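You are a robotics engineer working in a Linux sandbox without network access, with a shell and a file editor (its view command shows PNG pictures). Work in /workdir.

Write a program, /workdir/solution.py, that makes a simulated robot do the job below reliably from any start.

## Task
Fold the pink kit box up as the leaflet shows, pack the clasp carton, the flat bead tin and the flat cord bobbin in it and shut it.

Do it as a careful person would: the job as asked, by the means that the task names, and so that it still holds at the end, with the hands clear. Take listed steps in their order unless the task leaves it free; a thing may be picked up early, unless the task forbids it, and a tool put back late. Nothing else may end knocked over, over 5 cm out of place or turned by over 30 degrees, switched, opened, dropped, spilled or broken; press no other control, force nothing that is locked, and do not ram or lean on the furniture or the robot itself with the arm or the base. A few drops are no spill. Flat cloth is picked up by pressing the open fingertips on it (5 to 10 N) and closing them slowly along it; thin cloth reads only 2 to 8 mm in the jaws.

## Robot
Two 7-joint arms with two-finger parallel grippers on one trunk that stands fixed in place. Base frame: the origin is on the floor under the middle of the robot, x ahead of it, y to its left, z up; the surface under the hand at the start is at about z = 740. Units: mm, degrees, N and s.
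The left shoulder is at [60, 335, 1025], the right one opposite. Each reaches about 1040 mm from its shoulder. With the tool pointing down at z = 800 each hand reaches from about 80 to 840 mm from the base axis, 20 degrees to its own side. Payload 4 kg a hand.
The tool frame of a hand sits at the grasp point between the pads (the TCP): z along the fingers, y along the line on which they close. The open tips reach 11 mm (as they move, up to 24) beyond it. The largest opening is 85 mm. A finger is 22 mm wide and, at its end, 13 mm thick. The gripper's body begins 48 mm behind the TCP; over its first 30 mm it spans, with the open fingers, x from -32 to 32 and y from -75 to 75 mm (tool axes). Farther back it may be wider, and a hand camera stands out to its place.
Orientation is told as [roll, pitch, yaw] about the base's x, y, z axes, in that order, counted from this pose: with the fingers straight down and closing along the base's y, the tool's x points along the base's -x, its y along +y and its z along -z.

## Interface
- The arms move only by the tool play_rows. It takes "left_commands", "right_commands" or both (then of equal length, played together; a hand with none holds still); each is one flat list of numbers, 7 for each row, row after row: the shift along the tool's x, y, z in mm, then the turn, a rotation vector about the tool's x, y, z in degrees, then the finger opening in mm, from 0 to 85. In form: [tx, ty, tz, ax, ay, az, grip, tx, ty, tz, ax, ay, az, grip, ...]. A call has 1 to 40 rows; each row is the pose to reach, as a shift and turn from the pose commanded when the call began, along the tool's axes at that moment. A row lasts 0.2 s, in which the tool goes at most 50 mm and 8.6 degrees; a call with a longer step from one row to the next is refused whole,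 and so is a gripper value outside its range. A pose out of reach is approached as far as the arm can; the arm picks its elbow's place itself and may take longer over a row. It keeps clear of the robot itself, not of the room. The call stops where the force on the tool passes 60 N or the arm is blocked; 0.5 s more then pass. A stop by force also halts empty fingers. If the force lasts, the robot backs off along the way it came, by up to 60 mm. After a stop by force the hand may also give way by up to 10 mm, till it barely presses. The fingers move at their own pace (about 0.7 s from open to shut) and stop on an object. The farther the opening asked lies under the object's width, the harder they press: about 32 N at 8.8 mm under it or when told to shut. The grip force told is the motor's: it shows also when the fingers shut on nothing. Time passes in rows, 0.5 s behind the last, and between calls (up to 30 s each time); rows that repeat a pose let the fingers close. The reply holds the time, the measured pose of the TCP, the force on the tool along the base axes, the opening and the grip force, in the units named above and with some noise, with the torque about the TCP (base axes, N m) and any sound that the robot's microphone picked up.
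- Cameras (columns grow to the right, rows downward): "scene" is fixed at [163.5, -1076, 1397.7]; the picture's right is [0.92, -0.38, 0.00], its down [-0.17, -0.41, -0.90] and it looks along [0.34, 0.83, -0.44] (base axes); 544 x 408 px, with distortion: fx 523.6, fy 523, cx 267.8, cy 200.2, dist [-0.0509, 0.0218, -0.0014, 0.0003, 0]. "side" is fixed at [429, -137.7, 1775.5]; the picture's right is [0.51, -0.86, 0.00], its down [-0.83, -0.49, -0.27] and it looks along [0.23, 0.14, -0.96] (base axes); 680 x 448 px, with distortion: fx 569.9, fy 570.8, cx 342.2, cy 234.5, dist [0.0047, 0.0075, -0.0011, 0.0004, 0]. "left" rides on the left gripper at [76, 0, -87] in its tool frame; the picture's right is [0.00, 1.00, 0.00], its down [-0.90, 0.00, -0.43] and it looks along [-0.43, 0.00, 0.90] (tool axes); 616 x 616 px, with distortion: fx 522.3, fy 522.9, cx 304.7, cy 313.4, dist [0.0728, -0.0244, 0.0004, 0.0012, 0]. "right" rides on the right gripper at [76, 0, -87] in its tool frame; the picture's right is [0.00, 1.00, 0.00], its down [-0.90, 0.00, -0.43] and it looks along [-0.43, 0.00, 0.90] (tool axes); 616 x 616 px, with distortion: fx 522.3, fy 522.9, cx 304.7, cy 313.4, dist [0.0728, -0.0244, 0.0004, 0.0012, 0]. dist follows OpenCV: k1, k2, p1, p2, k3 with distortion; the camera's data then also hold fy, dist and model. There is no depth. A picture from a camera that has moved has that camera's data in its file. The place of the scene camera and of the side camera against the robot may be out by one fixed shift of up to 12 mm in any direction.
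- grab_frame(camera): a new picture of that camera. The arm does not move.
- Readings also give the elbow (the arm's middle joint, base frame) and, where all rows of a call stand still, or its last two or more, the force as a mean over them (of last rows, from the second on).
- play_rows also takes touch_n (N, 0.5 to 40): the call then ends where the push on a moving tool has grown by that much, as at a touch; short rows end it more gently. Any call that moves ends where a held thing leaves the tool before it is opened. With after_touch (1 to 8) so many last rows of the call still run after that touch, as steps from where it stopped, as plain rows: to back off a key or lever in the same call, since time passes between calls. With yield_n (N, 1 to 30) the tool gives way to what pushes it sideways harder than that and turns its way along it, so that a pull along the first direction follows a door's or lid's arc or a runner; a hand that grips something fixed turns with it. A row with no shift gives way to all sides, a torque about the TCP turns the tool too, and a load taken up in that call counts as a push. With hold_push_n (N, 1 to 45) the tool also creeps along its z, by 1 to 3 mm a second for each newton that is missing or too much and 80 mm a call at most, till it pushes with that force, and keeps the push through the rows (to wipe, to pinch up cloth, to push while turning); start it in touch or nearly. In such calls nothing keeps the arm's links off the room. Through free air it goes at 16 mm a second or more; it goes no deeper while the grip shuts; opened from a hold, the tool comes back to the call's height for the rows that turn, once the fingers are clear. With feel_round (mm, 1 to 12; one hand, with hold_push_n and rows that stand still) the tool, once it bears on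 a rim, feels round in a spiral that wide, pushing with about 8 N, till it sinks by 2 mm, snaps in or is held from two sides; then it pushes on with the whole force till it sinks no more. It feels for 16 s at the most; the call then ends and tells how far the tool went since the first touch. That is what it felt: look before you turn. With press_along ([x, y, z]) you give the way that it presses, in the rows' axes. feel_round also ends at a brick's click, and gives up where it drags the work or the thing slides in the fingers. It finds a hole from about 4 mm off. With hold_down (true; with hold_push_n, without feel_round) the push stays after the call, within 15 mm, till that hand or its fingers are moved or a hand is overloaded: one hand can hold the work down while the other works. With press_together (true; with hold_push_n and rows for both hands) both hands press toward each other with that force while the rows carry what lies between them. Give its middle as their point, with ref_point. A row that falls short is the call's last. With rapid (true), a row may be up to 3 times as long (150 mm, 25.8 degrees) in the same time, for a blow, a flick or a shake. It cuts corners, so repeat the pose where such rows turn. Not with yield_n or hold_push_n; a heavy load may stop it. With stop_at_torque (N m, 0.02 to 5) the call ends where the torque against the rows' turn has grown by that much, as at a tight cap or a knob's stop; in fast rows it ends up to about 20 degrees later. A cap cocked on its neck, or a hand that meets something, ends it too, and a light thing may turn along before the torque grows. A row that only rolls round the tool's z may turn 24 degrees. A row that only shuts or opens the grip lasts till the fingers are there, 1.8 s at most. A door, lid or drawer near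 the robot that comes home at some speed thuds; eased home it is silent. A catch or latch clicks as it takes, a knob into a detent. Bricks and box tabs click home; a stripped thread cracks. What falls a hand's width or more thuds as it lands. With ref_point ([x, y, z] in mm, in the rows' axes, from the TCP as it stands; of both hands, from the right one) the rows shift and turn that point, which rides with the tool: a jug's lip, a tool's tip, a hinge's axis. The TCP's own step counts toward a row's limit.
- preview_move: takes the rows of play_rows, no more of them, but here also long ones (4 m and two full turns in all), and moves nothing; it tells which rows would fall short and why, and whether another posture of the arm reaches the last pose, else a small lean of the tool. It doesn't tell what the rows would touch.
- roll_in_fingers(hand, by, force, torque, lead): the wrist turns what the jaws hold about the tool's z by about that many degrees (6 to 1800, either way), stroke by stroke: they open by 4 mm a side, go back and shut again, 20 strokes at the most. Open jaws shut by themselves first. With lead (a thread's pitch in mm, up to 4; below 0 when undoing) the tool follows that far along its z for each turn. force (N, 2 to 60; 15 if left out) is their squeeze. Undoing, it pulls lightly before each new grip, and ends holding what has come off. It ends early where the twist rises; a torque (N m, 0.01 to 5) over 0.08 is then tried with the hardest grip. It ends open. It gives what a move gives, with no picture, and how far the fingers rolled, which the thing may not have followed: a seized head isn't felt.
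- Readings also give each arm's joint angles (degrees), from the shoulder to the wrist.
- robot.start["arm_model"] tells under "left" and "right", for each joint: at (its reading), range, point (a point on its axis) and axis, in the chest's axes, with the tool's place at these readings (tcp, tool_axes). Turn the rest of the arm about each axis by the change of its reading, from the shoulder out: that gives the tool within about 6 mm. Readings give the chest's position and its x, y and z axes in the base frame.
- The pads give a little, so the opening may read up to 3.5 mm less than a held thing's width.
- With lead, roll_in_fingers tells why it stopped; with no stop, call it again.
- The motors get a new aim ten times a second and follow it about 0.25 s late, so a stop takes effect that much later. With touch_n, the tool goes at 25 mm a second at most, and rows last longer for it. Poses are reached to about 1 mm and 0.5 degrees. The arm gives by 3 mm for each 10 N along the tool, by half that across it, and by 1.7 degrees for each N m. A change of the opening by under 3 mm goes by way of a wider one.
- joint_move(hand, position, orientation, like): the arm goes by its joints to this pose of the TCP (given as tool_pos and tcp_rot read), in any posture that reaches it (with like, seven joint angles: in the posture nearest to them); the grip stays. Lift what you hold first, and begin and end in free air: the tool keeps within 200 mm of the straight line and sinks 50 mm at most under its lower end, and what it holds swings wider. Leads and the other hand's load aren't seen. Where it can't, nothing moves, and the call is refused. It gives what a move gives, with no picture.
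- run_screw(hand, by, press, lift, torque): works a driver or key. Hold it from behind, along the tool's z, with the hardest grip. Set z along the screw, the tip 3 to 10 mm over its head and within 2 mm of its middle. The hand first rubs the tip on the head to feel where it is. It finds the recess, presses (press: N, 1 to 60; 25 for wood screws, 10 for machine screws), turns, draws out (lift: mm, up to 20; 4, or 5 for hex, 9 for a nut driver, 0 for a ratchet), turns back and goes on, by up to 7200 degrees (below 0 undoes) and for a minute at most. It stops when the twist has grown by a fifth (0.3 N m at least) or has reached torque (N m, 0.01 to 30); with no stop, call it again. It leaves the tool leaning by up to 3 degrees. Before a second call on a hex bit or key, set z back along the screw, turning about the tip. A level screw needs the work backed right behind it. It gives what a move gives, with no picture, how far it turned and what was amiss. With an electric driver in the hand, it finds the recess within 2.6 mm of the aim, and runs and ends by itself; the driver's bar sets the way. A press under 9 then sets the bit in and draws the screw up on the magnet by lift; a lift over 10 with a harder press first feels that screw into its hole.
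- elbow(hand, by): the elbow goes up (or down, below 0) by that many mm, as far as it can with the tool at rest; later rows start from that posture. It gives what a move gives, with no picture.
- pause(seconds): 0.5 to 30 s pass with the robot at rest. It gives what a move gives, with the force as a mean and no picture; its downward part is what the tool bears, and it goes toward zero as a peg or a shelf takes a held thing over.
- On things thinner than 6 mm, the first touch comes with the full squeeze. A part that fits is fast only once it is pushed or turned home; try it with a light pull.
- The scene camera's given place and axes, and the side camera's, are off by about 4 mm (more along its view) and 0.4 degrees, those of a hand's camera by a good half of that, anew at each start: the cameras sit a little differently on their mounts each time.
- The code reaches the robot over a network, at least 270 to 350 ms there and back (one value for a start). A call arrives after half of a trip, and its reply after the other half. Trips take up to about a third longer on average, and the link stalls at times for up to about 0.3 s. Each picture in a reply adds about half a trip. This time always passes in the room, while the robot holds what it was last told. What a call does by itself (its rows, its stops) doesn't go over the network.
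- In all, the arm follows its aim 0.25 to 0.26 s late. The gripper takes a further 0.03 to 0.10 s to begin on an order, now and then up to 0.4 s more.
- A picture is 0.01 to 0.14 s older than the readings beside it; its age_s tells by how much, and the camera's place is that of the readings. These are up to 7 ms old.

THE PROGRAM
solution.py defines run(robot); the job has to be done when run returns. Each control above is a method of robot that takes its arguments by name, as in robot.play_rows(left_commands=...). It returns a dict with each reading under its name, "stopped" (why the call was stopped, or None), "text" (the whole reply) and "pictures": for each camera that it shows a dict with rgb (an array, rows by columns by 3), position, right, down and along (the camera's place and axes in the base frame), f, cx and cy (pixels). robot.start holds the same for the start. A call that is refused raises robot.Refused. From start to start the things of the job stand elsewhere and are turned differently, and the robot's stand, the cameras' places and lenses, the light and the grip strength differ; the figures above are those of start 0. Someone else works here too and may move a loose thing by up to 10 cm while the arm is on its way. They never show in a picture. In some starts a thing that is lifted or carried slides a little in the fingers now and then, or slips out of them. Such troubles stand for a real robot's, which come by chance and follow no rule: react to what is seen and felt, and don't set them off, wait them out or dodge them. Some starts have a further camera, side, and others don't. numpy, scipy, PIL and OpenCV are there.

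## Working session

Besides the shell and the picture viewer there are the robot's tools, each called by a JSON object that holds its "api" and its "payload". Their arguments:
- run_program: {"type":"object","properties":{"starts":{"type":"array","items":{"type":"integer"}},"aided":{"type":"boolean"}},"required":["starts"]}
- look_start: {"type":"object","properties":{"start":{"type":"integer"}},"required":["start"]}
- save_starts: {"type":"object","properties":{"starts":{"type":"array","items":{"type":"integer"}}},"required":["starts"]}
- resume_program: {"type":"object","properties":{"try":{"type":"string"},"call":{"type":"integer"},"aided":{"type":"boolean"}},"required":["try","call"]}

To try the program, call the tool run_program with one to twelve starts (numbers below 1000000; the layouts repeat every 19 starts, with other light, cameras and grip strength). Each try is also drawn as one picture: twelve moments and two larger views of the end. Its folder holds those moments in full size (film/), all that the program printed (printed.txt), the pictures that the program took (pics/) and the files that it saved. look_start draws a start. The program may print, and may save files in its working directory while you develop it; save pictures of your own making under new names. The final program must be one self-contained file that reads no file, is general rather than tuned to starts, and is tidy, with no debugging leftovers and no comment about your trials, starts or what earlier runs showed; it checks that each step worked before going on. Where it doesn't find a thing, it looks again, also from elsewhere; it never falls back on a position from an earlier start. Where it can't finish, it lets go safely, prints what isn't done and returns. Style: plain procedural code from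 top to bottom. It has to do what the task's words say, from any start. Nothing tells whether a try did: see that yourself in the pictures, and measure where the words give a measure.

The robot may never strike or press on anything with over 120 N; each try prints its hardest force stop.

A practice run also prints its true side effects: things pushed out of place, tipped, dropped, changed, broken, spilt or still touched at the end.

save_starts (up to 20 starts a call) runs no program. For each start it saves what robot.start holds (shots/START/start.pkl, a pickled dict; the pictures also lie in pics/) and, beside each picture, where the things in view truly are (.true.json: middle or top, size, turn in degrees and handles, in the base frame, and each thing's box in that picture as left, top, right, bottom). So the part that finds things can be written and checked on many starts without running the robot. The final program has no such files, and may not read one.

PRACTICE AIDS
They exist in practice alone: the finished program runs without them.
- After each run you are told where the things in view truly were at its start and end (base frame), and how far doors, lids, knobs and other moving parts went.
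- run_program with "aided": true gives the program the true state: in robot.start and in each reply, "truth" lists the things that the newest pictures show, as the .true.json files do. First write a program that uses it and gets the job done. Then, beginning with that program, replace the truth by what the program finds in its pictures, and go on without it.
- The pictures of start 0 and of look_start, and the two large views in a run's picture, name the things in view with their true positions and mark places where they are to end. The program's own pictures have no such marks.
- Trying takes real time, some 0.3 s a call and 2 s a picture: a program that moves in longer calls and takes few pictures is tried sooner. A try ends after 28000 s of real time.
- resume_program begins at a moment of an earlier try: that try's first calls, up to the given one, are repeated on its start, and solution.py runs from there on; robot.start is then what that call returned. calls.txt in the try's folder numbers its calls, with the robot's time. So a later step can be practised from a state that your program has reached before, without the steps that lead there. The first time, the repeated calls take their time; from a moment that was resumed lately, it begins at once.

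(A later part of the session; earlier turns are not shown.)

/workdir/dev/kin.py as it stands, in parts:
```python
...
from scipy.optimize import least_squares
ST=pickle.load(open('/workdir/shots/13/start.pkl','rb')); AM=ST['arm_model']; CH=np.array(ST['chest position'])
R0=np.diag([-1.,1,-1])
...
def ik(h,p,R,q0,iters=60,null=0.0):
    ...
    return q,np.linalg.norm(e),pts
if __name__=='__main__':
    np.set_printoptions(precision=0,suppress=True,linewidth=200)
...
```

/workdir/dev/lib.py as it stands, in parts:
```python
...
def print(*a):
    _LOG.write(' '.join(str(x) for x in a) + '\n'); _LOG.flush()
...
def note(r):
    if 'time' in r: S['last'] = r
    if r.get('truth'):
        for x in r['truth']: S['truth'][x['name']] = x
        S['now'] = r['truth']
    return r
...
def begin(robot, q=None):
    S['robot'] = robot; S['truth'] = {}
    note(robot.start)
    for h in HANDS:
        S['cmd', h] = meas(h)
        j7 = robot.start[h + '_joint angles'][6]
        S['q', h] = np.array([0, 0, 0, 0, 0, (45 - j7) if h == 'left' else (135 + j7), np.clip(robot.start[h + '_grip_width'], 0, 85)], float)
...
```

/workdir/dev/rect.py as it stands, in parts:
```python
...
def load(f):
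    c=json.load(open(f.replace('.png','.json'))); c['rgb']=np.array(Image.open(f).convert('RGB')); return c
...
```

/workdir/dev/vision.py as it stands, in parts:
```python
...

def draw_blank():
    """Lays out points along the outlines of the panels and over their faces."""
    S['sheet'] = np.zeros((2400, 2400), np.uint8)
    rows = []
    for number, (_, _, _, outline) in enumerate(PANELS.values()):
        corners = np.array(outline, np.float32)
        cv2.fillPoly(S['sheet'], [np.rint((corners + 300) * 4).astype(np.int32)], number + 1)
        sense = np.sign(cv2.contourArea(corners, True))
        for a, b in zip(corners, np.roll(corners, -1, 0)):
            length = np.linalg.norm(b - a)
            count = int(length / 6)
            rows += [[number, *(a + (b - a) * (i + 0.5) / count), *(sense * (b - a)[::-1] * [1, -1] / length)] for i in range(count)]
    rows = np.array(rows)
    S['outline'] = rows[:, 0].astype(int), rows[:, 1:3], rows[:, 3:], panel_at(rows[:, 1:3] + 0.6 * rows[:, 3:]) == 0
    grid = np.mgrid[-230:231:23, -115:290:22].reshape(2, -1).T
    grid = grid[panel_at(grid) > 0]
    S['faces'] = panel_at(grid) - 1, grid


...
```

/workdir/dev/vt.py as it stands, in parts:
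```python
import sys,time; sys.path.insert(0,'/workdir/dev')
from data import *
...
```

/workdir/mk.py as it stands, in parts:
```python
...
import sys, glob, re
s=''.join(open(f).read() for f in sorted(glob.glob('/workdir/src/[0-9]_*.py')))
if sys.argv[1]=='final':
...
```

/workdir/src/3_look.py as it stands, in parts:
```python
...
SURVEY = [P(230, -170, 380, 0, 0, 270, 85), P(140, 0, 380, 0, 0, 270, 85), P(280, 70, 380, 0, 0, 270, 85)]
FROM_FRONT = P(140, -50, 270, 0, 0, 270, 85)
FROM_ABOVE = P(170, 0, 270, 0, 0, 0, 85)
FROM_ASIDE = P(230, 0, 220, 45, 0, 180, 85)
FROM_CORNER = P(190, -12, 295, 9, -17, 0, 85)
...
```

```bash
cd /workdir && ls runs | grep 047; f=$(ls -d runs/047*39*); grep -n "R start" $f/log.txt | head; awk '/R start/{p=1} p' $f/log.txt | cut -c1-230 | grep -v "   J\|hold \[" | head -150
```

```text
047_start39
047_start40
047_start41
047_start45
047_start46
047_start47
047_start50
047_start52
047_start55
047_start56
149:  R start #218 t617 | l [247.7  -5.8  83.9] F[ 0 -1  0] g60.2 | r [249.   -5.6  83.8] F[0 1 0] g60.0 | liw=14 low=46 lwt=1 riw=16 rwt=1 box [-1 -1  1] -0 t0
  R start #218 t617 | l [247.7  -5.8  83.9] F[ 0 -1  0] g60.2 | r [249.   -5.6  83.8] F[0 1 0] g60.0 | liw=14 low=46 lwt=1 riw=16 rwt=1 box [-1 -1  1] -0 t0
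  R up #219 t622 | l [129.6  -4.3  83.7] F[0 0 0] g60.2 | r [130.7  -4.5  84.1] F[0 0 1] g60.0 | liw=17 low=87 lwt=3 riw=20 row=85 rwt=4 box [ 0 -1  1] -0 t0
  R 80 #220 t624 | l [102.   -4.5  75.7] F[ 2 -1  3] g55.4 | r [101.7  -3.3  75.3] F[2 0 3] g54.7 | lfe=99 liw=34 low=91 lwt=35 rbe=98 rfe=99 riw=38 row=91 rwt=34 box [ 2 -1  1] -0 t0
  R 130 #221 t627 | l [86.8 -4.6 63.6] F[ 0 -1  3] g27.4 | r [87.4 -3.7 65.3] F[0 0 4] g26.4 | lfe=92 liw=28 lwt=90 rbe=93 rfe=90 riw=31 rwt=83 box [ 2 -1  1] -0 t0
  R 160 #222 t630 | l [82.6 -5.  29.5] F[1 0 3] g25.1 | r [82.3 -4.2 29.9] F[-1  0  2] g26.0 | liw=66 lwt=92 rbe=89 riw=65 row=89 rwt=93 box [ 0 -1  1] -0 t0
  pinch 30 #223 t633 | l [87.2 -4.9 29.3] F[-2  0  8] g14.7 | lfe=89 liw=99 low=89 lwt=74 box [1 0 1] -0 t0
  lock 30 #223 t633 | l [87.2 -4.9 29.3] F[-2  0  8] g14.7 |  box [1 0 1] -0 t0
  pinch 11 #224 t641 | l [88.8 -5.  26.7] F[0 0 3] g9.8 | liw=110 lwt=70 box [2 0 1] -0 t0
    !! heard: click, click
  lock 13 #225 t644 | l [88.6 -4.3 20.8] F[ 3 -2 19] g9.8 | liw=99 lwt=81 box [2 0 2] -0 t0
  pinch 30 #227 t649 | r [88.8 -2.5 29.9] F[-1  1  8] g15.9 | riw=94 rwt=77 box [2 1 1] 1 t0
  lock 30 #227 t649 | r [88.8 -2.5 29.9] F[-1  1  8] g15.9 |  box [2 1 1] 1 t0
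  pinch 10 #228 t658 | r [89.9 -3.5 27.7] F[ 1 -1  3] g9.2 | riw=109 rwt=71 box [0 1 2] 1 t0
    !! heard: click, click
  lock 13 #229 t661 | r [89.4 -2.9 22.8] F[ 3 -3 19] g9.6 | riw=100 rwt=81 box [0 1 2] 1 t0
  press top #231 t667 | l [87.3 -4.7 71.6] F[ 3  0 19] | r [88.6 -4.3 71.7] F[ 3 -5 18] | liw=91 lwt=89 rbe=91 riw=92 rwt=88 box [  1 -19   1] 1 t0
LOOK lwt/rwt #235 t678 n298 s0.77 [461.  19. -89.] err [ 0.4 -0.8 -0.2] lfe=82/89 lbe=80/89 low=80/90 lwt=20/88 rwt=57/88 MISMATCH
ITEM bobbin #238 s0.68 [-330.  147.   89.] true [-331.  146.   12.] z 8 tilt 0
  grip 37 #241 t697 | l [328.  145.9   6.3] F[0 0 0] g48.4 |  box [-1  0  1] 0 t0
  carried #242 t702 | l [15.5  9.8 97.4] F[1 1 0] g48.4 |  box [-1  0  1] 0 t0
  in box #244 t708 | l [16.7 24.5 12.2] F[ 0 -1  0] g48.4 | rbe=89 box [-1  0  1] 0 t0
  set #245 t709 | l [16.6 24.3  9.4] F[1 2 0] g48.4 |  box [-1  0  1] 0 t0
  shoved #248 t716 | l [18.  22.8  8.6] F[ 0  0 -1] |  box [-1  0  1] 0 t0
ITEM bobbin #251 s0.84 [-53.  24.  89.] true [-53.  24.  15.] z 11 tilt 0
LOOK  #255 t730 n371 s0.76 [461.  19. -89.] err [ 0.3 -0.7 -0.2] 
ITEM tin #258 s0.73 [351. 136.  89.] true [350. 135.  66.] z 8 tilt 0
  grip 33 #261 t748 | r [350.4 135.4   4.7] F[ 1  1 -1] g49.6 |  box [-1  0  1] 0 t0
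  carried #262 t752 | r [16.5  9.4 96. ] F[1 0 0] g49.6 |  box [-1  0  1] 0 t0
  in box #264 t758 | r [17.3 23.  13.4] F[-1  0 -1] g49.6 |  box [-1  0  1] 0 t0
  set #265 t760 | r [17.1 24.   7.7] F[0 0 0] g49.6 |  box [-1  0  1] 0 t0
ITEM tin #268 s0.73 [19. 24. 89.] true [20. 23. 66.] z 11 tilt 0
LOOK  #272 t775 n364 s0.75 [461.  17. -89.] err [-0.1 -0.6 -0.2] 
ITEM carton #275 s0.79 [ 339.  283. -145.] true [339. 282.  34.] z 8 tilt 0
  grip 37 #278 t791 | r [339.8 282.4   3. ] F[0 0 0] g54.9 |  box [-1  0  1] 0 t0
  carried #279 t798 | r [ -0.1 -27.4  92.8] F[0 1 0] g54.9 |  box [-1  0  1] 0 t0
  in box #281 t804 | r [  0.4 -24.1   9.1] F[0 0 0] g54.9 |  box [-1  0  1] 0 t0
  set #282 t805 | r [  0.5 -24.    6.1] F[0 0 1] g54.9 |  box [-1  0  1] 0 t0
ITEM carton #285 s0.82 [  2. -23. 179.] true [   0.  -24. -180.] z 11 tilt 0
LOOK  #289 t822 n372 s0.76 [461.  17. -89.] err [ 0.1 -0.6 -0.1] 
  floor #297 t846 | l [  0.9 -23.5   3.6] F[ 2  0 24] g73.5 |  box [-1  0  1] 0 t0
  tuck grip #298 t852 | l [  0.7 -23.5   3.4] F[ 1  1 24] g74.4 | r [ 60.9  67.5 209.5] F[ 0 -2  0] g3.1 | tf=4 box [-1  0  1] 0 t0
  tuck roll #299 t857 | l [  0.7 -23.4   3.4] F[ 1  0 23] g74.4 | r [ 61.1  32.4 171.5] F[-2 -2  1] g3.1 | lid=3 tf=98 box [-1  0  1] 0 t0
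    !! left tool
LOOK tuck #306 t876 n401 s0.76 [461.  17. -89.] err [-0.1 -0.9 -0. ] t=51/51 
  floor #314 t901 | l [  0.3 -24.2   3.6] F[ 0  1 25] g74.5 |  box [-1  0  1] 0 t0
  wing 1 #316 t907 | l [  0.4 -24.3   3.6] F[ 1 -1 24] g74.5 | r [104.4  49.7 122.5] F[2 1 0] g45.3 | rlw=62 box [-1  0  1] 0 t0
  wing 2 #317 t910 | l [  0.4 -24.3   3.6] F[ 0  1 25] g74.5 | r [ 56.4  50.2 122.3] F[1 0 0] g32.6 | lid=7 rlw=137 box [-1  0  1] 0 t0
  wing 3 #318 t914 | r [ 56.   60.7 121.5] F[-1 -1  1] g10.2 | lid=4 rlw=166 box [-1  0  1] 0 t0
    !! left tool
LOOK rw #325 t931 n390 s0.74 [461.  17. -89.] err [-0.1 -1.2  0. ] rw=93/92 
  floor #333 t955 | r [  1.1 -26.    3.8] F[ 2 -1 24] g73.5 |  box [ 0 -1  1] -0 t0
  wing 1 #335 t962 | l [104.   49.  121.2] F[2 1 1] g44.7 | r [  1.1 -26.    3.8] F[ 3 -2 24] g73.5 | llw=62 box [ 0 -1  1] -0 t0
  wing 2 #336 t965 | l [ 55.7  51.  123.7] F[ 0 -1  0] g32.2 | r [  1.2 -26.    3.8] F[ 2 -1 23] g73.5 | lid=6 llw=139 box [ 0 -1  1] -0 t0
  wing 3 #337 t968 | l [ 55.7  60.6 122.5] F[-1 -1  0] g9.4 | lid=4 llw=168 box [ 0 -1  1] -0 t0
    !! left tool
LOOK lw #344 t986 n401 s0.76 [460.  16. -89.] err [ 0.2 -1.1  0. ] lw=93/93 
  rim #350 t999 | r [100.9  -3.5  64.6] F[ 1 -3 21] g72.0 | lid=6 llw=93 rlw=92 tf=51 box [-3  1  1] -0 t0
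  tuck down #352 t1005 | l [ -1.   40.  164.3] F[-1 -1  3] g58.9 | r [101.3  -3.5  64.6] F[ 2 -2 22] g72.0 | lid=11 tf=98 box [-3  1  1] -0 t0
  lid 46 #353 t1009 | l [ -0.  -14.8 110.5] F[ 1 -1  2] g59.0 | r [101.2  -3.4  64.6] F[ 1 -3 22] g72.0 | lid=47 lwt=87 box [-3  1  1] -0 t0
    !! left tool
  lid 63 #356 t1015 | l [ -0.9 -20.1  95.2] F[ 5 -4 19] g60.7 | r [101.2  -6.3  54.7] F[2 2 0] g72.5 | fw=87 lid=58 box [-3  4  1] -0 t0
    !! left tool
  lid 63 #360 t1022 | l [  0.5 -14.6  86.2] F[ 0 -2  1] g58.5 | r [101.4  -6.2  55. ] F[0 0 0] g71.8 | lid=69 tf=74 box [-7 25  1] -0 t0
  guide #361 t1024 | l [  0.7 -27.1  78.3] F[1 0 2] g58.5 | r [101.4  -6.1  55.1] F[0 0 0] g71.8 | lid=78 tf=58 box [-7 16  1] -0 t0
  lid shut #362 t1027 | l [ -0.5 -32.6  73.3] F[ 2  5 13] g59.9 | r [101.4  -6.2  55.1] F[ 0 -1  0] g71.8 | lid=86 tf=33 box [-6 14  1] -0 t0
  lid free #363 t1030 | l [  0.9 -40.3 105.1] F[1 1 1] g58.3 | lid=62 tf=50 box [-7  1  1] -0 t0
LOOK lid #370 t1047 n666 s0.51 [461.  22. -89.] err [ 0.7 -1.1 -0.2] b=91/84 lid=50/50 t=106/52 rw=100/92 MISMATCH
  rim #376 t1061 | r [97.8  0.2 68.2] F[ 1 -2 24] g73.9 | bw=91 lid=50 box [-1 -1  1] 0 t0
  tuck down #378 t1068 | l [  0.2 -16.6 109.2] F[ 1 -3  1] g58.3 | r [98.   0.2 68.1] F[ 0 -2 24] g73.9 | lid=65 tf=78 box [-1  0  1] 0 t0
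  lid 46 #379 t1069 | l [ -0.1 -15.6 109.1] F[ 2 -4  2] g58.3 | r [98.   0.2 68.1] F[ 1 -1 25] g73.9 |  box [-1  0  1] 0 t0
  lid 63 #380 t1072 | l [ -0.8 -23.1  88.6] F[ 2 -6  8] g58.9 | r [98.1  0.3 68.1] F[ 0 -1 24] g73.9 | fw=89 lid=83 tf=66 box [-1  0  1] 0 t0
  lid 63 #382 t1076 | l [ -0.5 -20.4  88.9] F[ 3 -8  8] g59.3 | r [98.3  0.5 68. ] F[ 1 -2 23] g73.9 | fw=91 tf=72 box [-1  1  1] -1 t0
  lid 63 #384 t1080 | l [  0.6 -16.3  88.8] F[  4 -10   8] g59.2 | r [98.9  1.8 67.4] F[ 2  1 21] g73.9 |  box [-1  5  1] -2 t0
PRINT Backing out: the tuck flap met the rim of the front wall
  BLOCKED #385 t1082 | l [  1.4  -6.5 102.8] F[ 3 -3  1] g58.5 | r [98.9  2.4 67.1] F[ 1  2 20] g73.6 | lid=71 tf=86 box [-1  6  1] -3 t0
LOOK lid #393 t1103 n635 s0.71 [469.  24. -92.] err [ 0.5 -1.1  0.3] lid=50/50 lw=99/93 rw=108/92 MISMATCH
  rim #398 t1116 | r [97.5 -1.3 67.9] F[ 0 -2 25] g73.3 | bw=83 lid=50 tf=58 box [-1 -1  1] -0 t0
  tuck down #400 t1122 | l [  0.3 -15.3 110.4] F[ 1 -1  0] g58.1 | r [97.5 -1.2 67.8] F[ 1 -2 24] g73.3 | lid=55 tf=90 box [-1 -1  1] -0 t0
  lid 46 #401 t1123 | l [  0.3 -15.3 110.5] F[ 1 -1  1] g58.1 | r [97.5 -1.2 67.8] F[ 1 -2 24] g73.3 |  box [-1 -1  1] -0 t0
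  lid 63 #402 t1126 | l [ -0.4 -23.1  88.1] F[ 2 -5  6] g58.9 | r [97.5 -1.2 67.8] F[ 2 -2 24] g73.3 | lid=72 tf=88 box [-1  0  1] -0 t0
  guide #403 t1128 | l [ -0.  -29.6  78.8] F[ 0 -1  2] g58.0 | r [97.4 -1.1 67.8] F[ 0 -2 24] g73.3 | lid=83 tf=60 box [-1  0  1] -0 t0
  lid shut #404 t1131 | l [ -0.3 -38.7  72.3] F[ 2  2 12] g58.7 | r [97.3 -1.2 67.8] F[ 1 -1 24] g73.3 | lid=87 tf=44 box [-1  0  1] -0 t0
  lid free #405 t1134 | l [  0.3 -43.2 105. ] F[1 0 0] g57.7 | lid=62 tf=50 box [-1  0  1] -0 t0
    !! left tool
LOOK lid #413 t1152 n658 s0.73 [469.  24. -92.] err [ 1.1 -1.2  0.3] b=91/83 lid=53/53 lw=108/92 rw=114/92 MISMATCH
  rim #418 t1164 | r [99.2  0.3 67. ] F[ 2 -2 23] g73.8 | bw=91 lid=53 box [-1  0  1] -0 t0
  tuck down #420 t1171 | l [ -0.5 -16.1 110. ] F[ 0 -3  2] g59.1 | r [99.2  0.2 67. ] F[ 2 -2 24] g73.8 | lid=48 tf=100 box [-1  0  1] -0 t0
  lid 46 #421 t1172 | l [ -0.5 -16.1 110. ] F[-1 -2  1] g59.1 | r [99.1  0.3 67. ] F[ 2 -2 23] g73.8 |  box [-1  0  1] -0 t0
  lid 63 #422 t1175 | l [ -1.3 -24.5  87.2] F[ 1 -6  4] g59.6 | r [99.   0.6 66.8] F[ 1 -1 21] g73.2 | lid=64 tf=97 box [-1  0  1] -0 t0
  guide #423 t1176 | l [ -1.3 -28.9  79.4] F[ 1 -4  2] g56.8 | r [99.   0.7 66.8] F[ 2 -2 22] g73.2 | lid=77 tf=78 box [-1  0  1] -0 t0
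  lid shut #424 t1179 | l [ -1.4 -33.4  72.3] F[ 1  8 10] g59.6 | r [99.   0.6 67. ] F[ 2 -2 22] g73.6 | lid=86 tf=49 box [-1  0  1] -0 t0
  lid free #425 t1182 | l [ -0.8 -41.7 105.6] F[1 0 0] g57.9 | lid=62 box [-1  0  1] -0 t0
    !! left tool
LOOK lid #433 t1201 n642 s0.74 [470.  24. -92.] err [ 0.7 -0.6  0.3] lid=53/53 lw=119/92 rw=118/92 MISMATCH
PRINT Stopped, because the lid would not stay folded. Not done: shutting the box.
END #433 t1201 x=470 y=24 y=-92 f=91 b=91 lid=53 t=53 lfe=90 lbe=90 low=90 lwt=86 liw=93 lw=92 rfe=90 rbe=90 row=90 rwt=86 riw=93 rw=92
```

```bash
cd /workdir && for s in 40 41 45 47 52 55 56; do echo "== $s"; grep -E "^  (rim|tuck down|lid 46|lid 63|guide|lid shut|lid free|press top|press) |^LOOK (lid|lw )" runs/047_start$s/log.txt | cut -c1-175; done; sed -n '228,236p' runs/047_start39/calls.txt | cut -c1-300
```

```text
== 40
  press top #207 t595 | l [87.5 -5.7 71.5] F[ 3 -5 20] | r [87.9 -5.6 71.1] F[ 2 -5 20] | liw=90 lwt=90 riw=88 rwt=93 box [ 0 -6  1] 1 t0
LOOK lw #321 t918 n411 s0.76 [421.  18. -91.] err [ 0.  -1.3  0.5] lw=94/94 
  rim #326 t929 | r [99.2 -0.7 66.8] F[ 0 -1 22] g74.3 | llw=94 rlw=91 tf=51 box [-1  0  1] -0 t0
  tuck down #328 t935 | l [ -0.3  48.1 167.3] F[ 1 -1  3] g58.4 | r [99.1 -0.5 66.7] F[ 1 -1 22] g74.3 | lid=2 tf=102 box [-1  0  1] -0 t0
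  lid 46 #329 t939 | l [ -1.2 -15.2 110. ] F[ 0 -1  4] g59.1 | r [99.1 -0.5 66.7] F[ 0 -1 22] g74.3 | lid=41 lwt=88 tf=105 box [-1  0  1] -0 t0
  lid 63 #330 t942 | l [ -0.9 -21.8  87.3] F[-1  0  5] g59.1 | r [99.1 -0.5 66.6] F[ 0 -2 22] g74.3 | lid=60 box [-1  0  1] -0 t0
  guide #333 t946 | l [ -0.8 -28.4  80.9] F[0 0 2] g58.0 | r [98.2 -0.8 67.3] F[ 1 -2 28] g74.9 | lid=72 tf=100 box [-1 -2  1] -0 t0
  lid shut #334 t949 | l [ -1.1 -39.3  68.2] F[2 2 5] g58.7 | r [98.2 -0.7 67.3] F[ 0 -2 28] g74.9 | lid=91 llw=92 tf=88 box [-1 -2  1] -0 t0
  lid free #335 t952 | l [ -1.6 -40.1 105.7] F[0 0 1] g58.1 |  box [-1 -2  1] -0 t0
LOOK lid #343 t971 n555 s0.74 [419.  18. -91.] err [ 0.2 -1.   0.4] lid=86/91 
== 41
  press top #245 t720 | l [87.6 -4.5 71.3] F[ 2 -4 19] | r [87.5 -4.1 71.7] F[ 2  0 18] | liw=90 lwt=89 riw=92 rwt=88 box [0 3 1] 0 t0
LOOK lw #357 t1040 n421 s0.75 [472.  24. -91.] err [-1.3 -0.9 -0.5] lw=90/91 
  rim #362 t1051 | r [99.8 -0.8 67.2] F[ 0 -1 22] g74.2 | llw=91 rlw=90 tf=51 box [-1  1  2] 0 t0
  tuck down #364 t1057 | l [ -0.2  47.4 167.5] F[ 0 -1  3] g58.9 | r [99.9 -0.8 67.2] F[-1 -2 22] g74.2 | lid=3 tf=101 box [-1  1  1] 0 t0
  lid 46 #365 t1060 | l [  0.1 -14.3 109.9] F[0 1 3] g59.5 | r [99.8 -0.8 67.1] F[ 1 -2 21] g74.2 | lid=41 tf=104 box [-1  1  1] 0 t0
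  lid 63 #366 t1063 | l [ -0.4 -21.5  87.5] F[ 0 -2  4] g59.5 | r [99.9 -0.8 67.1] F[ 0 -1 22] g74.2 | lid=60 box [-1  1  1] 0 t0
  guide #369 t1067 | l [ -0.4 -28.1  80.1] F[ 1 -1  4] g58.7 | r [98.9 -0.9 67.7] F[ 1 -2 24] g74.7 | lid=73 tf=100 box [ 0 -1  1] 0 t0
  lid shut #370 t1070 | l [ -0.1 -39.2  68.4] F[-2  3  6] g58.7 | r [98.9 -0.9 67.7] F[ 2 -2 25] g74.7 | lid=91 tf=88 box [ 0 -1  1] 0 t0
  lid free #371 t1073 | l [ -0.2 -41.1 105.1] F[-1  1  0] g58.9 |  box [ 0 -1  1] 0 t0
LOOK lid #379 t1093 n553 s0.75 [470.  23. -91.] err [-1.6 -0.6 -0.3] lid=86/91 
== 45
  press top #253 t710 | l [88.3 -5.2 71.6] F[ 3 -3 18] | r [88.  -5.5 71.4] F[ 2 -4 17] | liw=94 lwt=86 riw=92 rwt=89 box [1 1 1] -0 t0
LOOK lw #375 t1046 n411 s0.77 [515.  25. -90.] err [-0.2  1.3 -0.1] lw=91/91 
  rim #381 t1059 | r [99.  -1.1 68.5] F[ 0 -1 22] g77.2 | lid=6 llw=91 rlw=91 tf=51 box [1 0 2] 0 t0
  tuck down #383 t1064 | l [ -0.2  38.9 163.9] F[-1 -1  3] g58.8 | r [99.1 -1.1 68.5] F[ 0 -1 21] g77.2 | lid=11 tf=99 box [1 0 1] 0 t0
  lid 46 #384 t1068 | l [  0.  -14.6 108.5] F[-1 -1  2] g59.9 | r [99.1 -1.1 68.4] F[ 0 -2 22] g77.2 | lid=52 tf=96 box [1 0 1] 0 t0
  lid 63 #385 t1071 | l [  0.8 -20.3  87.3] F[ 0 -2  3] g59.9 | r [99.1 -1.1 68.4] F[-1 -2 20] g77.2 | lid=68 box [1 1 1] 0 t0
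  guide #388 t1075 | l [ -0.3 -27.3  80.5] F[2 1 5] g58.8 | r [98.5 -0.3 68.5] F[ 1 -2 26] g78.2 | lid=77 box [ 1 -1  1] 0 t0
  lid shut #389 t1078 | l [ -1.  -40.1  68.5] F[0 3 4] g59.2 | r [98.4 -0.3 68.5] F[ 2 -1 24] g78.2 | lid=94 tf=85 box [ 1 -1  1] 0 t0
  lid free #390 t1081 | l [ -0.7 -41.9 104.6] F[0 0 0] g58.3 | rfe=91 box [1 0 1] 0 t0
LOOK lid #398 t1100 n599 s0.71 [515.  25. -90.] err [-0.8  1.6 -0.3] lid=88/94 MISMATCH
== 47
  press top #213 t603 | l [87.  -6.1 71.4] F[ 1 -4 17] | r [86.6 -5.7 71.7] F[ 0 -4 17] | liw=92 lwt=89 riw=94 rwt=86 box [0 0 1] -0 t0
LOOK lw #326 t918 n409 s0.75 [518.  22. -91.] err [ 1.  -0.3  0.3] lw=92/93 
  rim #332 t930 | r [98.  -0.5 67.8] F[ 1 -2 22] g74.6 | llw=93 rlw=92 tf=51 box [ 0 -1  1] -0 t0
  tuck down #334 t936 | l [ -0.6  47.5 167.3] F[ 0 -1  3] g58.2 | r [97.9 -0.5 67.7] F[ 1 -2 21] g74.6 | lid=4 tf=101 box [ 0 -1  1] -0 t0
  lid 46 #335 t939 | l [  0.4 -14.8 109.6] F[0 0 4] g59.2 | r [98.  -0.4 67.7] F[ 1 -2 22] g74.6 | lid=40 lwt=87 tf=107 box [ 0 -1  1] -0 t0
  lid 63 #336 t942 | l [  0.4 -21.1  88.1] F[0 0 4] g59.2 | r [98.  -0.4 67.7] F[ 1 -3 22] g74.6 | lid=58 box [ 0 -1  1] -0 t0
  guide #337 t944 | l [  0.5 -28.8  79.7] F[-1 -1  4] g57.9 | r [98.  -0.4 67.7] F[ 0 -1 22] g74.6 | lid=73 tf=100 box [ 0 -1  1] -0 t0
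  lid shut #338 t947 | l [  0.1 -39.1  68.6] F[0 3 4] g58.3 | r [98.  -0.4 67.6] F[ 0 -3 21] g74.6 | lid=91 llw=90 tf=88 box [ 0 -1  1] -0 t0
  lid free #339 t950 | l [  0.9 -41.7 105. ] F[ 0 -1  0] g57.8 |  box [ 0 -1  1] -0 t0
LOOK lid #347 t968 n558 s0.72 [518.  22. -91.] err [ 1.1 -0.1  0.6] lid=85/91 MISMATCH
  rim #352 t980 | r [98.  -0.2 68.5] F[ 0 -2 22] g74.8 | bw=91 box [ 0 -1  1] -1 t0
  press #353 t985 | l [ -0.  -36.2  67.8] F[ 2 -2 12] |  box [ 0 -1  1] -1 t0
LOOK lid #362 t1006 n662 s0.72 [518.  22. -91.] err [1.2 0.  0.6] lid=92/91 
== 52
  press top #230 t654 | l [88.1 -6.3 71.3] F[ 4 -7 20] | r [89.4 -4.  71.7] F[ 4 -3 20] | liw=89 lwt=91 riw=97 box [-1  4  1] 0 t0
LOOK lw #343 t958 n404 s0.73 [478.  21. -92.] err [-1.  -1.2  0.4] lw=94/95 
  rim #349 t970 | r [97.2 -2.4 68.2] F[ 1 -1 22] g74.0 | llw=95 rlw=92 tf=51 box [-1  1  1] -0 t0
  tuck down #351 t975 | l [ -0.8  43.8 165. ] F[ 0 -1  2] g58.7 | r [97.1 -2.5 68.2] F[ 1 -1 22] g74.0 | lid=5 tf=102 box [-1  1  1] -0 t0
  lid 46 #352 t978 | l [  0.6 -13.4 112.1] F[-1 -1  2] g58.7 | r [97.1 -2.5 68.2] F[ 1 -1 21] g74.0 | lid=40 tf=104 box [-1  1  1] -0 t0
  lid 63 #353 t982 | l [  0.3 -19.6  87.2] F[ 2 -1  4] g58.0 | r [97.2 -2.5 68.1] F[ 1 -1 22] g74.0 | lid=59 tf=108 box [-1  1  1] -0 t0
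  guide #356 t985 | l [ -0.1 -29.2  79.3] F[3 0 4] g58.7 | r [96.6 -1.7 68. ] F[ 1 -1 24] g74.4 | lid=74 tf=100 box [-1 -2  1] -0 t0
  lid shut #357 t988 | l [ -1.3 -41.3  68.2] F[1 1 6] g58.7 | r [96.7 -1.7 67.9] F[ 0 -1 24] g74.4 | lid=91 tf=88 box [-1 -2  1] -0 t0
  lid free #358 t991 | l [ -1.  -41.6 105.2] F[1 0 0] g58.5 |  box [-1 -2  1] -0 t0
LOOK lid #366 t1009 n550 s0.72 [475.  22. -92.] err [-0.1 -1.8  0.3] lid=86/91 
== 55
  press top #230 t636 | l [88.9 -4.6 71.7] F[ 2  1 18] | r [87.1 -6.1 71.5] F[ 3 -6 19] | lfe=91 liw=93 lwt=87 riw=92 row=90 rwt=87 box [-1  0  1] -0 t0
LOOK lw #343 t951 n419 s0.75 [455.  21. -90.] err [ 1.2 -0.2  0.4] lw=94/93 
  rim #348 t962 | r [98.2 -1.7 67.9] F[ 0 -2 24] g74.5 | llw=93 rlw=91 tf=51 box [ 0 -1  1] -0 t0
  tuck down #350 t967 | l [  0.2  48.7 167.1] F[ 1 -1  2] g58.6 | r [98.4 -1.6 67.8] F[ 1 -3 25] g74.3 | lid=3 tf=102 box [ 0 -1  1] -0 t0
  lid 46 #351 t971 | l [  0.  -14.2 109.8] F[-1  0  4] g59.1 | r [98.5 -1.9 67.5] F[ 1 -3 24] g74.3 | lid=39 tf=109 box [ 0 -2  1] 1 t0
  lid 63 #352 t974 | l [  0.1 -21.5  88.5] F[-1 -2  4] g59.9 | r [98.5 -1.9 67.5] F[ 1 -3 24] g74.3 | lid=57 box [ 0 -2  1] 1 t0
  guide #355 t978 | l [ -1.1 -27.1  81.9] F[1 0 5] g58.8 | r [98.  -0.2 68.3] F[ 1 -1 22] g74.0 | lid=70 tf=101 box [ 0 -3  1] -0 t0
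  lid shut #356 t981 | l [ -0.4 -40.5  68.5] F[-1  1  5] g58.8 | r [98.  -0.1 68.2] F[ 0 -1 23] g74.0 | lid=91 tf=88 box [ 0 -3  1] -0 t0
  lid free #357 t984 | l [ -0.5 -41.3 105.5] F[1 0 0] g58.0 |  box [ 0 -3  1] -0 t0
LOOK lid #365 t1002 n556 s0.74 [453.  21. -90.] err [0.8 0.2 0.6] lid=86/91 
== 56
  press top #197 t550 | l [87.8 -5.9 71.4] F[ 1 -3 18] | r [88.6 -5.1 71.6] F[ 3 -4 20] | liw=91 lwt=90 rfe=91 riw=92 rwt=88 box [ 0 -5  1] 1 t0
LOOK lw #308 t855 n406 s0.74 [466.  16. -90.] err [ 0.1 -1.1  0.3] lw=92/92 
  rim #314 t867 | r [99.4 -0.4 67.1] F[ 0 -1 22] g74.7 | llw=92 rlw=90 tf=51 box [-1  1  1] -0 t0
  tuck down #316 t873 | l [  0.1  44.  166. ] F[0 0 3] g58.8 | r [99.4 -0.5 67.1] F[ 2 -1 23] g74.7 | lid=6 tf=101 box [-1  1  1] -0 t0
  lid 46 #317 t876 | l [  0.1 -13.4 112.7] F[-2  1  1] g59.2 | r [99.4 -0.5 67. ] F[ 0 -1 23] g74.7 | lid=39 lwt=88 tf=105 box [-1  1  1] -0 t0
  lid 63 #318 t880 | l [  0.1 -19.8  88.2] F[0 1 2] g58.8 | r [99.4 -0.5 67. ] F[ 0 -2 21] g74.7 | lid=58 tf=108 box [-1  1  1] -0 t0
  guide #321 t884 | l [  0.4 -29.5  80.7] F[2 1 4] g58.6 | r [99.9 -0.5 67.2] F[ 1 -2 28] g74.8 | lid=73 tf=100 box [-1 -1  1] -0 t0
  lid shut #322 t887 | l [ -0.5 -39.8  68.1] F[1 2 7] g58.6 | r [100.   -0.6  67.1] F[ 1 -1 27] g74.8 | lid=91 tf=88 box [-1 -1  1] -0 t0
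  lid free #323 t890 | l [ -0.8 -42.3 105.1] F[-1  1  0] g57.9 |  box [-1 -1  1] -0 t0
LOOK lid #331 t908 n559 s0.72 [465.  16. -90.] err [-0.3 -0.9  0.7] lid=86/91 
228 657.5 s play_rows
229 660.8 s play_rows
230 662.5 s play_rows
231 667.2 s play_rows
232 669.5 s play_rows
233 677.8 s play_rows
234 678.2 s grab_frame
235 678.8 s grab_frame
236 688.0 s play_rows
```

```bash
cd /workdir && cat runs/047_start39/printed.txt | head -30; cat runs/047_start46/log.txt | cut -c1-200; cat runs/047_start50/log.txt | tail -12 | cut -c1-200
```

```text
Backing out: stopped in row 4 (right hand): the force on the tool passed its limit at 60 N (the readings are from after the stop); the commanded pose is now the measured one
Backing out: the tuck flap met the rim of the front wall
Stopped, because the lid would not stay folded. Not done: shutting the box.
   J  l [ -75    8 -103   92    8   89  152] r [-54  -7 -63  94  -7  90 171]
   J  l [-134  -28 -131   61  -21   99  176] r [ -6  33 -61  60  29 101 135]
    !! left hand out of reach, approached as far as the arm can: row 4 (row 4: joint 3, 7 at its end (1 is at the shoulder); short by 27.0 mm and 0.0 degrees)
PRINT Stopped, because a pose was out of reach. Not done: folding the box up, packing the flat cord bobbin, packing the flat bead tin, packing the clasp carton, shutting the box.
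END #7 t10 x=535 y=-21 y=-72 f=0 b=0 lid=0 t=0 lfe=-0 lbe=0 low=-0 lwt=0 liw=0 lw=0 rfe=-0 rbe=0 row=-0 rwt=0 riw=0 rw=0
LOOK blank #24 t69 n283 s0.76 [ 454. -139.  -91.] err [-1.5  1.5  0.2] 
blank [157.5 -17.5  -0.8]
    hold [1.  0.4 7.4]
    hold [ 2.1 -1.4 12.2]
    hold [ 0.3 -0.7 14.1]
  dragged #30 t85 | r [-136.4    1.1    0.6] F[3 0 8] g84.0 |  box [24 -6  1] -3 t0
    !! left tool
    !! left hand out of reach, approached as far as the arm can: row 3 (row 3: the arm would meet the other arm; short by 15.0 mm and 0.0 degrees)
    !! right hand out of reach, approached as far as the arm can: row 6 (row 6: the arm would meet the other arm; short by 10.0 mm and 0.0 degrees)
PRINT While backing out: a pose was out of reach
PRINT Stopped, because a pose was out of reach. Not done: folding the box up, packing the flat cord bobbin, packing the flat bead tin, packing the clasp carton, shutting the box.
END #34 t95 x=464 y=-4 y=-93 f=0 b=-0 lid=0 t=-0 lfe=0 lbe=0 low=-0 lwt=0 liw=0 lw=0 rfe=-0 rbe=0 row=0 rwt=0 riw=0 rw=0
```

```bash
cd /workdir && cat dev/mock2.py | head -60; ls shots | tr '\n' ' '; grep -h "   J" runs/047_start56/log.txt | head -24; python3 - <<'E'
import pickle,numpy as np
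s=pickle.load(open('/workdir/shots/13/start.pkl','rb'))
print(s['arm_model']['left']['range'])
for k in range(19):
    s=pickle.load(open(f'/workdir/shots/{k}/start.pkl','rb'))
    print(k,np.round(s['left_joint angles']).astype(int),np.round(s['right_joint angles']).astype(int),np.round(s['left_tool_pos']),np.round(s['right_tool_pos']))
E
```

```text
"""dry run with stubbed vision: python3 dev/mock2.py START"""
import sys, pickle, json, os, glob, numpy as np
from scipy.spatial.transform import Rotation as Rt
k=sys.argv[1]
st=pickle.load(open(f'/workdir/shots/{k}/start.pkl','rb'))
TR={t['name']:t for f in glob.glob(f'/workdir/shots/{k}/pics/*.true.json') for t in json.load(open(f))['things']}
D=np.diag([-1.,1,-1])
class Robot:
    class Refused(Exception): pass
    def __init__(s):
        s.start=st; s.r=dict(s.start,stopped=None,text='',time=0.); s.n=0; s.pics=0
        s.p={h:(np.array(st[h+'_tool_pos']),Rt.from_euler('xyz',st[h+'_tcp_rot'],degrees=True).as_matrix()@D) for h in('left','right')}
    def play_rows(s,**kw):
        s.n+=1; far=0
        for h in s.p:
            if h+'_commands' in kw:
                rows=np.array(kw[h+'_commands']).reshape(-1,7); p,R=s.p[h]; last=(p,R)
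                if not(0<len(rows)<=40 and rows[:,6].min()>=0 and rows[:,6].max()<=85): raise Exception('rows')
                for r in rows:
                    q=(p+R@r[:3],R@Rt.from_rotvec(r[3:6],degrees=True).as_matrix())
                    if np.linalg.norm(q[0]-last[0])>50 or np.degrees(Rt.from_matrix(q[1]@last[1].T).magnitude())>8.6: raise Exception('step')
                    last=q; far=max(far,np.linalg.norm(q[0]-310*q[1][:,2]-[60,335 if h=='left' else -335,1025]))
                s.p[h]=last; s.r[h+'_tool_pos']=list(last[0]); s.r[h+'_tcp_rot']=list(Rt.from_matrix(last[1]@D).as_euler('xyz',degrees=True))
                s.r[h+'_ft_force']=[0,4,30.]; s.r[h+'_gripper_force']=30; s.r['text']='click'; s.r[h+'_grip_width']=rows[-1,6]+10*(rows[-1,6] in (40,46,28))
        if far>730:
            f=sys._getframe(3); print('call',s.n,'wrist',round(far),f.f_code.co_name,f.f_lineno)
        s.r['time']+=len(rows)*.2+.85
        return dict(s.r)
    def grab_frame(s,camera): s.pics+=1; return dict(s.r)
os.chdir('/tmp'); r=Robot(); g={}; exec(compile(open('/workdir/solution.py').read(),'/workdir/solution.py','exec'),g); S=g['S']
E={0:(353,847),1:(362,850),2:(253,734),3:(309,795),4:(306,772),5:(359,844),6:(353,831),7:(440,927),8:(334,819),9:(440,931),10:(362,825),11:(349,822),12:(362,837),13:(353,834),14:(342,812),15:(347,834),16:(347,834),17:(300,759),18:(294,778)}
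W={n:np.array([*t['centre'][:2],t['yaw']],float) for n,t in TR.items() if 'yaw' in t and 'centre' in t}
def spot(name,*a): S['score']=1; return W[name].copy()
def judge(shots,box,touched):
    S['score']=[1]; new={n:(40 if n=='back' and box[n]<10 else 45 if 'outer' in n else 90) for n in touched}
    new.update({n.replace('wall top','outer wall'):90 for n in touched if 'top' in n}); return {**box,**new}
def seek(shots,box,*a): return {**box,**dict(zip(('x','y','yaw'),W['pink kit box']))}
_sd,_pick,_drag=g['set_down'],g['pick'],g['drag']; cur=[0]
def pick(name,*a): cur[0]=name; return _pick(name,*a)
def sd(hand,u,v,floor,cam,*a):
    W[cur[0]][:2]=(S['origin']+S['axes']@[g['SIDE'][hand]*u,v,0])[:2]; print('  put',cur[0],W[cur[0]][:2]); return _sd(hand,u,v,floor,cam,*a)
def drag(b): _drag(b); W['pink kit box']=np.array([*S['origin'][:2],W['pink kit box'][2]-np.clip(b[2],-80,80)])
g.update(digest=lambda *a:{},spot=spot,judge_box=judge,seek_box=seek,fit_box=lambda s,b,*a:b,agreement=lambda *a:np.ones(100),free_depth=lambda s:E[int(k)],pick=pick,set_down=sd,drag=drag)
g['run'](r); print(k,'ok',r.n,'calls',r.pics,'pics',round(r.r['time']),'s')
0 1 10 11 12 13 14 15 16 17 18 2 3 4 5 6 7 8 9    J  l [ -8  -3 -26  94  -1  89 162] r [ -66   16 -106   93   15   91  140]
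   J  l [  7  26 -29  61  12  96 148] r [ -7  35 -67  60  33 102 133]
   J  l [ -7  31 -27  52  14 100 166] r [-20  40 -67  52  38 106 151]
   J  l [ -6  18 -42  95  12  72 142] r [-13  30 -68  91  29  78 122]
   J  l [ -7  18 -42  95  13  72 142] r [-11  29 -64  91  27  78 123]
   J  l [-39  32 -29 102 -32  64 120] r [-52  42 -58 103 -13  53  99]
   J  l [  27   19   11   89   -4   73 -105] r [  21   21   -4   86    1   74 -114]
   J  l [ -14    5  -29  106   -3   51 -102] r [  12    4   -8  106   -2   51 -109]
   J  l [ -18    5  -34  106   -2   52 -103] r [  13    4   -7  106   -2   51 -110]
   J  l [ -13    4  -27  106   -3   51 -102] r [  13    5   -7  105   -2   52 -109]
   J  l [ -11    4  -26  106   -4   52 -102] r [  15    4   -5  106   -3   51 -109]
   J  l [ -15    4  -30  106   -3   51 -103] r [  15    4   -5  106   -2   51 -109]
   J  l [  -7    4  -22  106   -4   52 -102] r [   5    4  -16  106   -1   51 -110]
   J  l [ -19    5  -34  106   -3   52 -103] r [  14    4   -6  106   -2   51 -110]
   J  l [ -16    4  -31  106   -3   51 -102] r [  16    4   -4  106   -3   52 -109]
   J  l [ -21    4  -36  107   -3   51 -104] r [  16    3   -4  107   -3   51 -108]
   J  l [ -21    3  -36  107   -3   51 -103] r [  16    3   -3  107   -3   51 -108]
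   J  l [ -20    4  -36  107   -2   51 -104] r [   6    4  -14  106   -2   51 -109]
   J  l [ -20    4  -36  107   -2   51 -104] r [   6    4  -14  106   -2   51 -108]
   J  l [ -23    4  -39  107   -2   51 -105] r [  11    4   -9  106   -3   51 -108]
   J  l [ -23    4  -39  107   -2   51 -105] r [   7    4  -12  106   -3   51 -107]
   J  l [-70  88 -78 100  13  57  93] r [-66  84 -74 102   7  52  98]
   J  l [ -22    4  -38  107   -2   51 -105] r [  -9    5  -30  106    0   51 -111]
[[-175.0, 175.0], [-126.0, 126.0], [-175.0, 175.0], [2.0, 145.0], [-175.0, 175.0], [-117.0, 117.0], [-175.0, 175.0]]
0 [ -5  33 -42  82  22  74 142] [-29  33 -60  83  29  80 148] [518. 165. 983.] [ 513. -279. 1022.]
1 [ -4  31 -37  82  19  73 145] [-47  34 -86  88  34  90 141] [515. 173. 988.] [ 451. -304. 1070.]
2 [  1  33 -39  74  20  80 142] [-24  27 -53  90  22  74 148] [ 526.  136. 1017.] [ 483. -250. 1010.]
3 [ 12  23 -29  81  11  79 139] [  27   30   60   80  -26   84 -148] [ 450.   97. 1043.] [ 523. -400. 1043.]
4 [ -9  26 -39  80  17  80 150] [-24  27 -54  88  22  77 148] [ 504.  203. 1039.] [ 484. -248. 1024.]
5 [-33  49 -76  80  47  87 139] [-23  31 -64  78  28  87 141] [552. 298. 984.] [ 497. -221. 1066.]
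6 [ 16  24 -27  73  10  86 139] [-42  39 -72  83  37  84 150] [ 453.   78. 1080.] [ 519. -353. 1016.]
7 [ 12  23 -29  80  11  79 139] [-36  37 -79  88  36  85 136] [ 450.   94. 1046.] [ 475. -263. 1034.]
8 [-11  28 -41  87  19  72 148] [-23  32 -54  83  26  78 148] [501. 210. 994.] [ 518. -256. 1010.]
9 [  1  19 -36  85  11  80 143] [-16  16 -50  88  12  82 145] [ 437.  142. 1059.] [ 421. -185. 1077.]
10 [ -3  30 -39  74  19  82 145] [-30  22 -71  89  21  84 137] [ 519.  162. 1039.] [ 415. -198. 1075.]
11 [ -7  32 -40  85  21  71 144] [-30  34 -58  89  29  73 148] [512. 181. 973.] [ 508. -283.  980.]
12 [ 13  24 -28  80  11  78 138] [  34   24   73   94  -24   79 -138] [ 451.   87. 1039.] [ 447. -440. 1035.]
13 [ -5  30 -37  84  19  72 146] [-36  33 -77  84  32  88 140] [512. 183. 986.] [ 474. -266. 1065.]
14 [  20   20   38   92  -12   72 -160] [ -12   24   34   75  -14   85 -135] [ 482.  384. 1014.] [ 459. -588. 1068.]
15 [-27  32 -60  92  29  73 142] [-18  16 -50  89  12  81 147] [484. 247. 986.] [ 417. -194. 1075.]
16 [ -9  31 -48  76  23  82 142] [-14  15 -46  88  11  82 147] [ 514.  177. 1038.] [ 419. -189. 1079.]
17 [ -6  15 -37  89   9  79 148] [-24  28 -53  91  23  73 148] [ 424.  178. 1064.] [ 482. -251.  999.]
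18 [ -5  28 -36  81  16  76 148] [-48  34 -87  88  34  90 142] [ 510.  186. 1016.] [ 447. -310. 1072.]
```

```bash
cd /workdir && cat > dev/simarm.py <<'E'
import sys,pickle,json,glob,numpy as np
sys.path.insert(0,'/workdir/dev')
import kin
np.set_printoptions(precision=0,suppress=True,linewidth=200)
g={}
import os; os.chdir('/tmp')
exec(compile(''.join(open(f).read() for f in sorted(glob.glob('/workdir/src/[0-9]_*.py'))).replace('note(robot.start)','pass'),'s','exec'),g)
S=g['S'];P=g['P']
class R: pass
def start(k):
    r=R(); r.start=pickle.load(open(f'/workdir/shots/{k}/start.pkl','rb')); g['draw_blank']=lambda:None; g['begin'](r)
    kin.AM=r.start['arm_model']; kin.CH=np.array(r.start['chest position'])
    return {h:np.array(r.start[h+'_joint angles']) for h in g['HANDS']}
def go(q,path):
    out=[]
    for h in q:
        rows=g['expand'](h,path,15); m=99; bad=0
        for x in rows:
            q[h],e,_=kin.ik(h,*g['to_base'](h,x),q[h]); m=min(m,q[h][1]); bad=max(bad,e)
        S['pose',h]=rows[-1]; out.append(f"{q[h]} min2={m:.0f} {'BAD' if bad>2 else ''}")
    return ' | '.join(out)
if __name__=='__main__':
    for k in (8,18):
        q=start(k)
        for p in g['SURVEY']+[g['FROM_FRONT'],g['FROM_ASIDE'],g['FROM_ABOVE']]: print(k,go(q,[p]))
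E
python3 dev/simarm.py
```

```text
8 [-28.  -4. -44.  93.  -2.  89. 164.] min2=-4  | [-49.  -5. -61.  93.  -5.  90. 168.] min2=-5 
8 [ -1.  29. -46.  60.  21.  98. 141.] min2=-1  | [ -5.  33. -59.  60.  28. 100. 136.] min2=-0 
8 [-14.  34. -45.  52.  24. 101. 160.] min2=29  | [-18.  38. -58.  52.  32. 104. 155.] min2=33 
8 [ -6.  25. -48.  88.  19.  76. 136.] min2=25  | [-12.  30. -61.  87.  27.  78. 129.] min2=30 
8 [-41.  37. -39.  98. -26.  61. 112.] min2=23  | [-49.  43. -54.  97. -14.  57. 100.] min2=29 
8 [  27.   23.   11.   82.   -4.   75. -106.] min2=21  | [  20.   23.    1.   82.   -0.   75. -110.] min2=22 
18 [-20.  -3. -37.  93.  -2.  89. 163.] min2=-3  | [ -61.   21. -107.   93.   20.   93.  134.] min2=21 
18 [  2.  28. -40.  60.  18.  97. 144.] min2=-1  | [ -8.  37. -70.  60.  35. 103. 131.] min2=20 
18 [-12.  33. -38.  52.  20. 101. 162.] min2=28  | [-20.  41. -70.  51.  40. 107. 150.] min2=37 
18 [ -3.  24. -42.  88.  16.  75. 139.] min2=24  | [-16.  36. -72.  87.  34.  82. 122.] min2=36 
18 [-37.  35. -32.  98. -30.  63. 116.] min2=22  | [-54.  49. -66.  97.  -1.  56.  89.] min2=35 
18 [  30.   23.   16.   82.   -6.   75. -104.] min2=21  | [  15.   23.   -7.   82.    3.   75. -112.] min2=22 
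```

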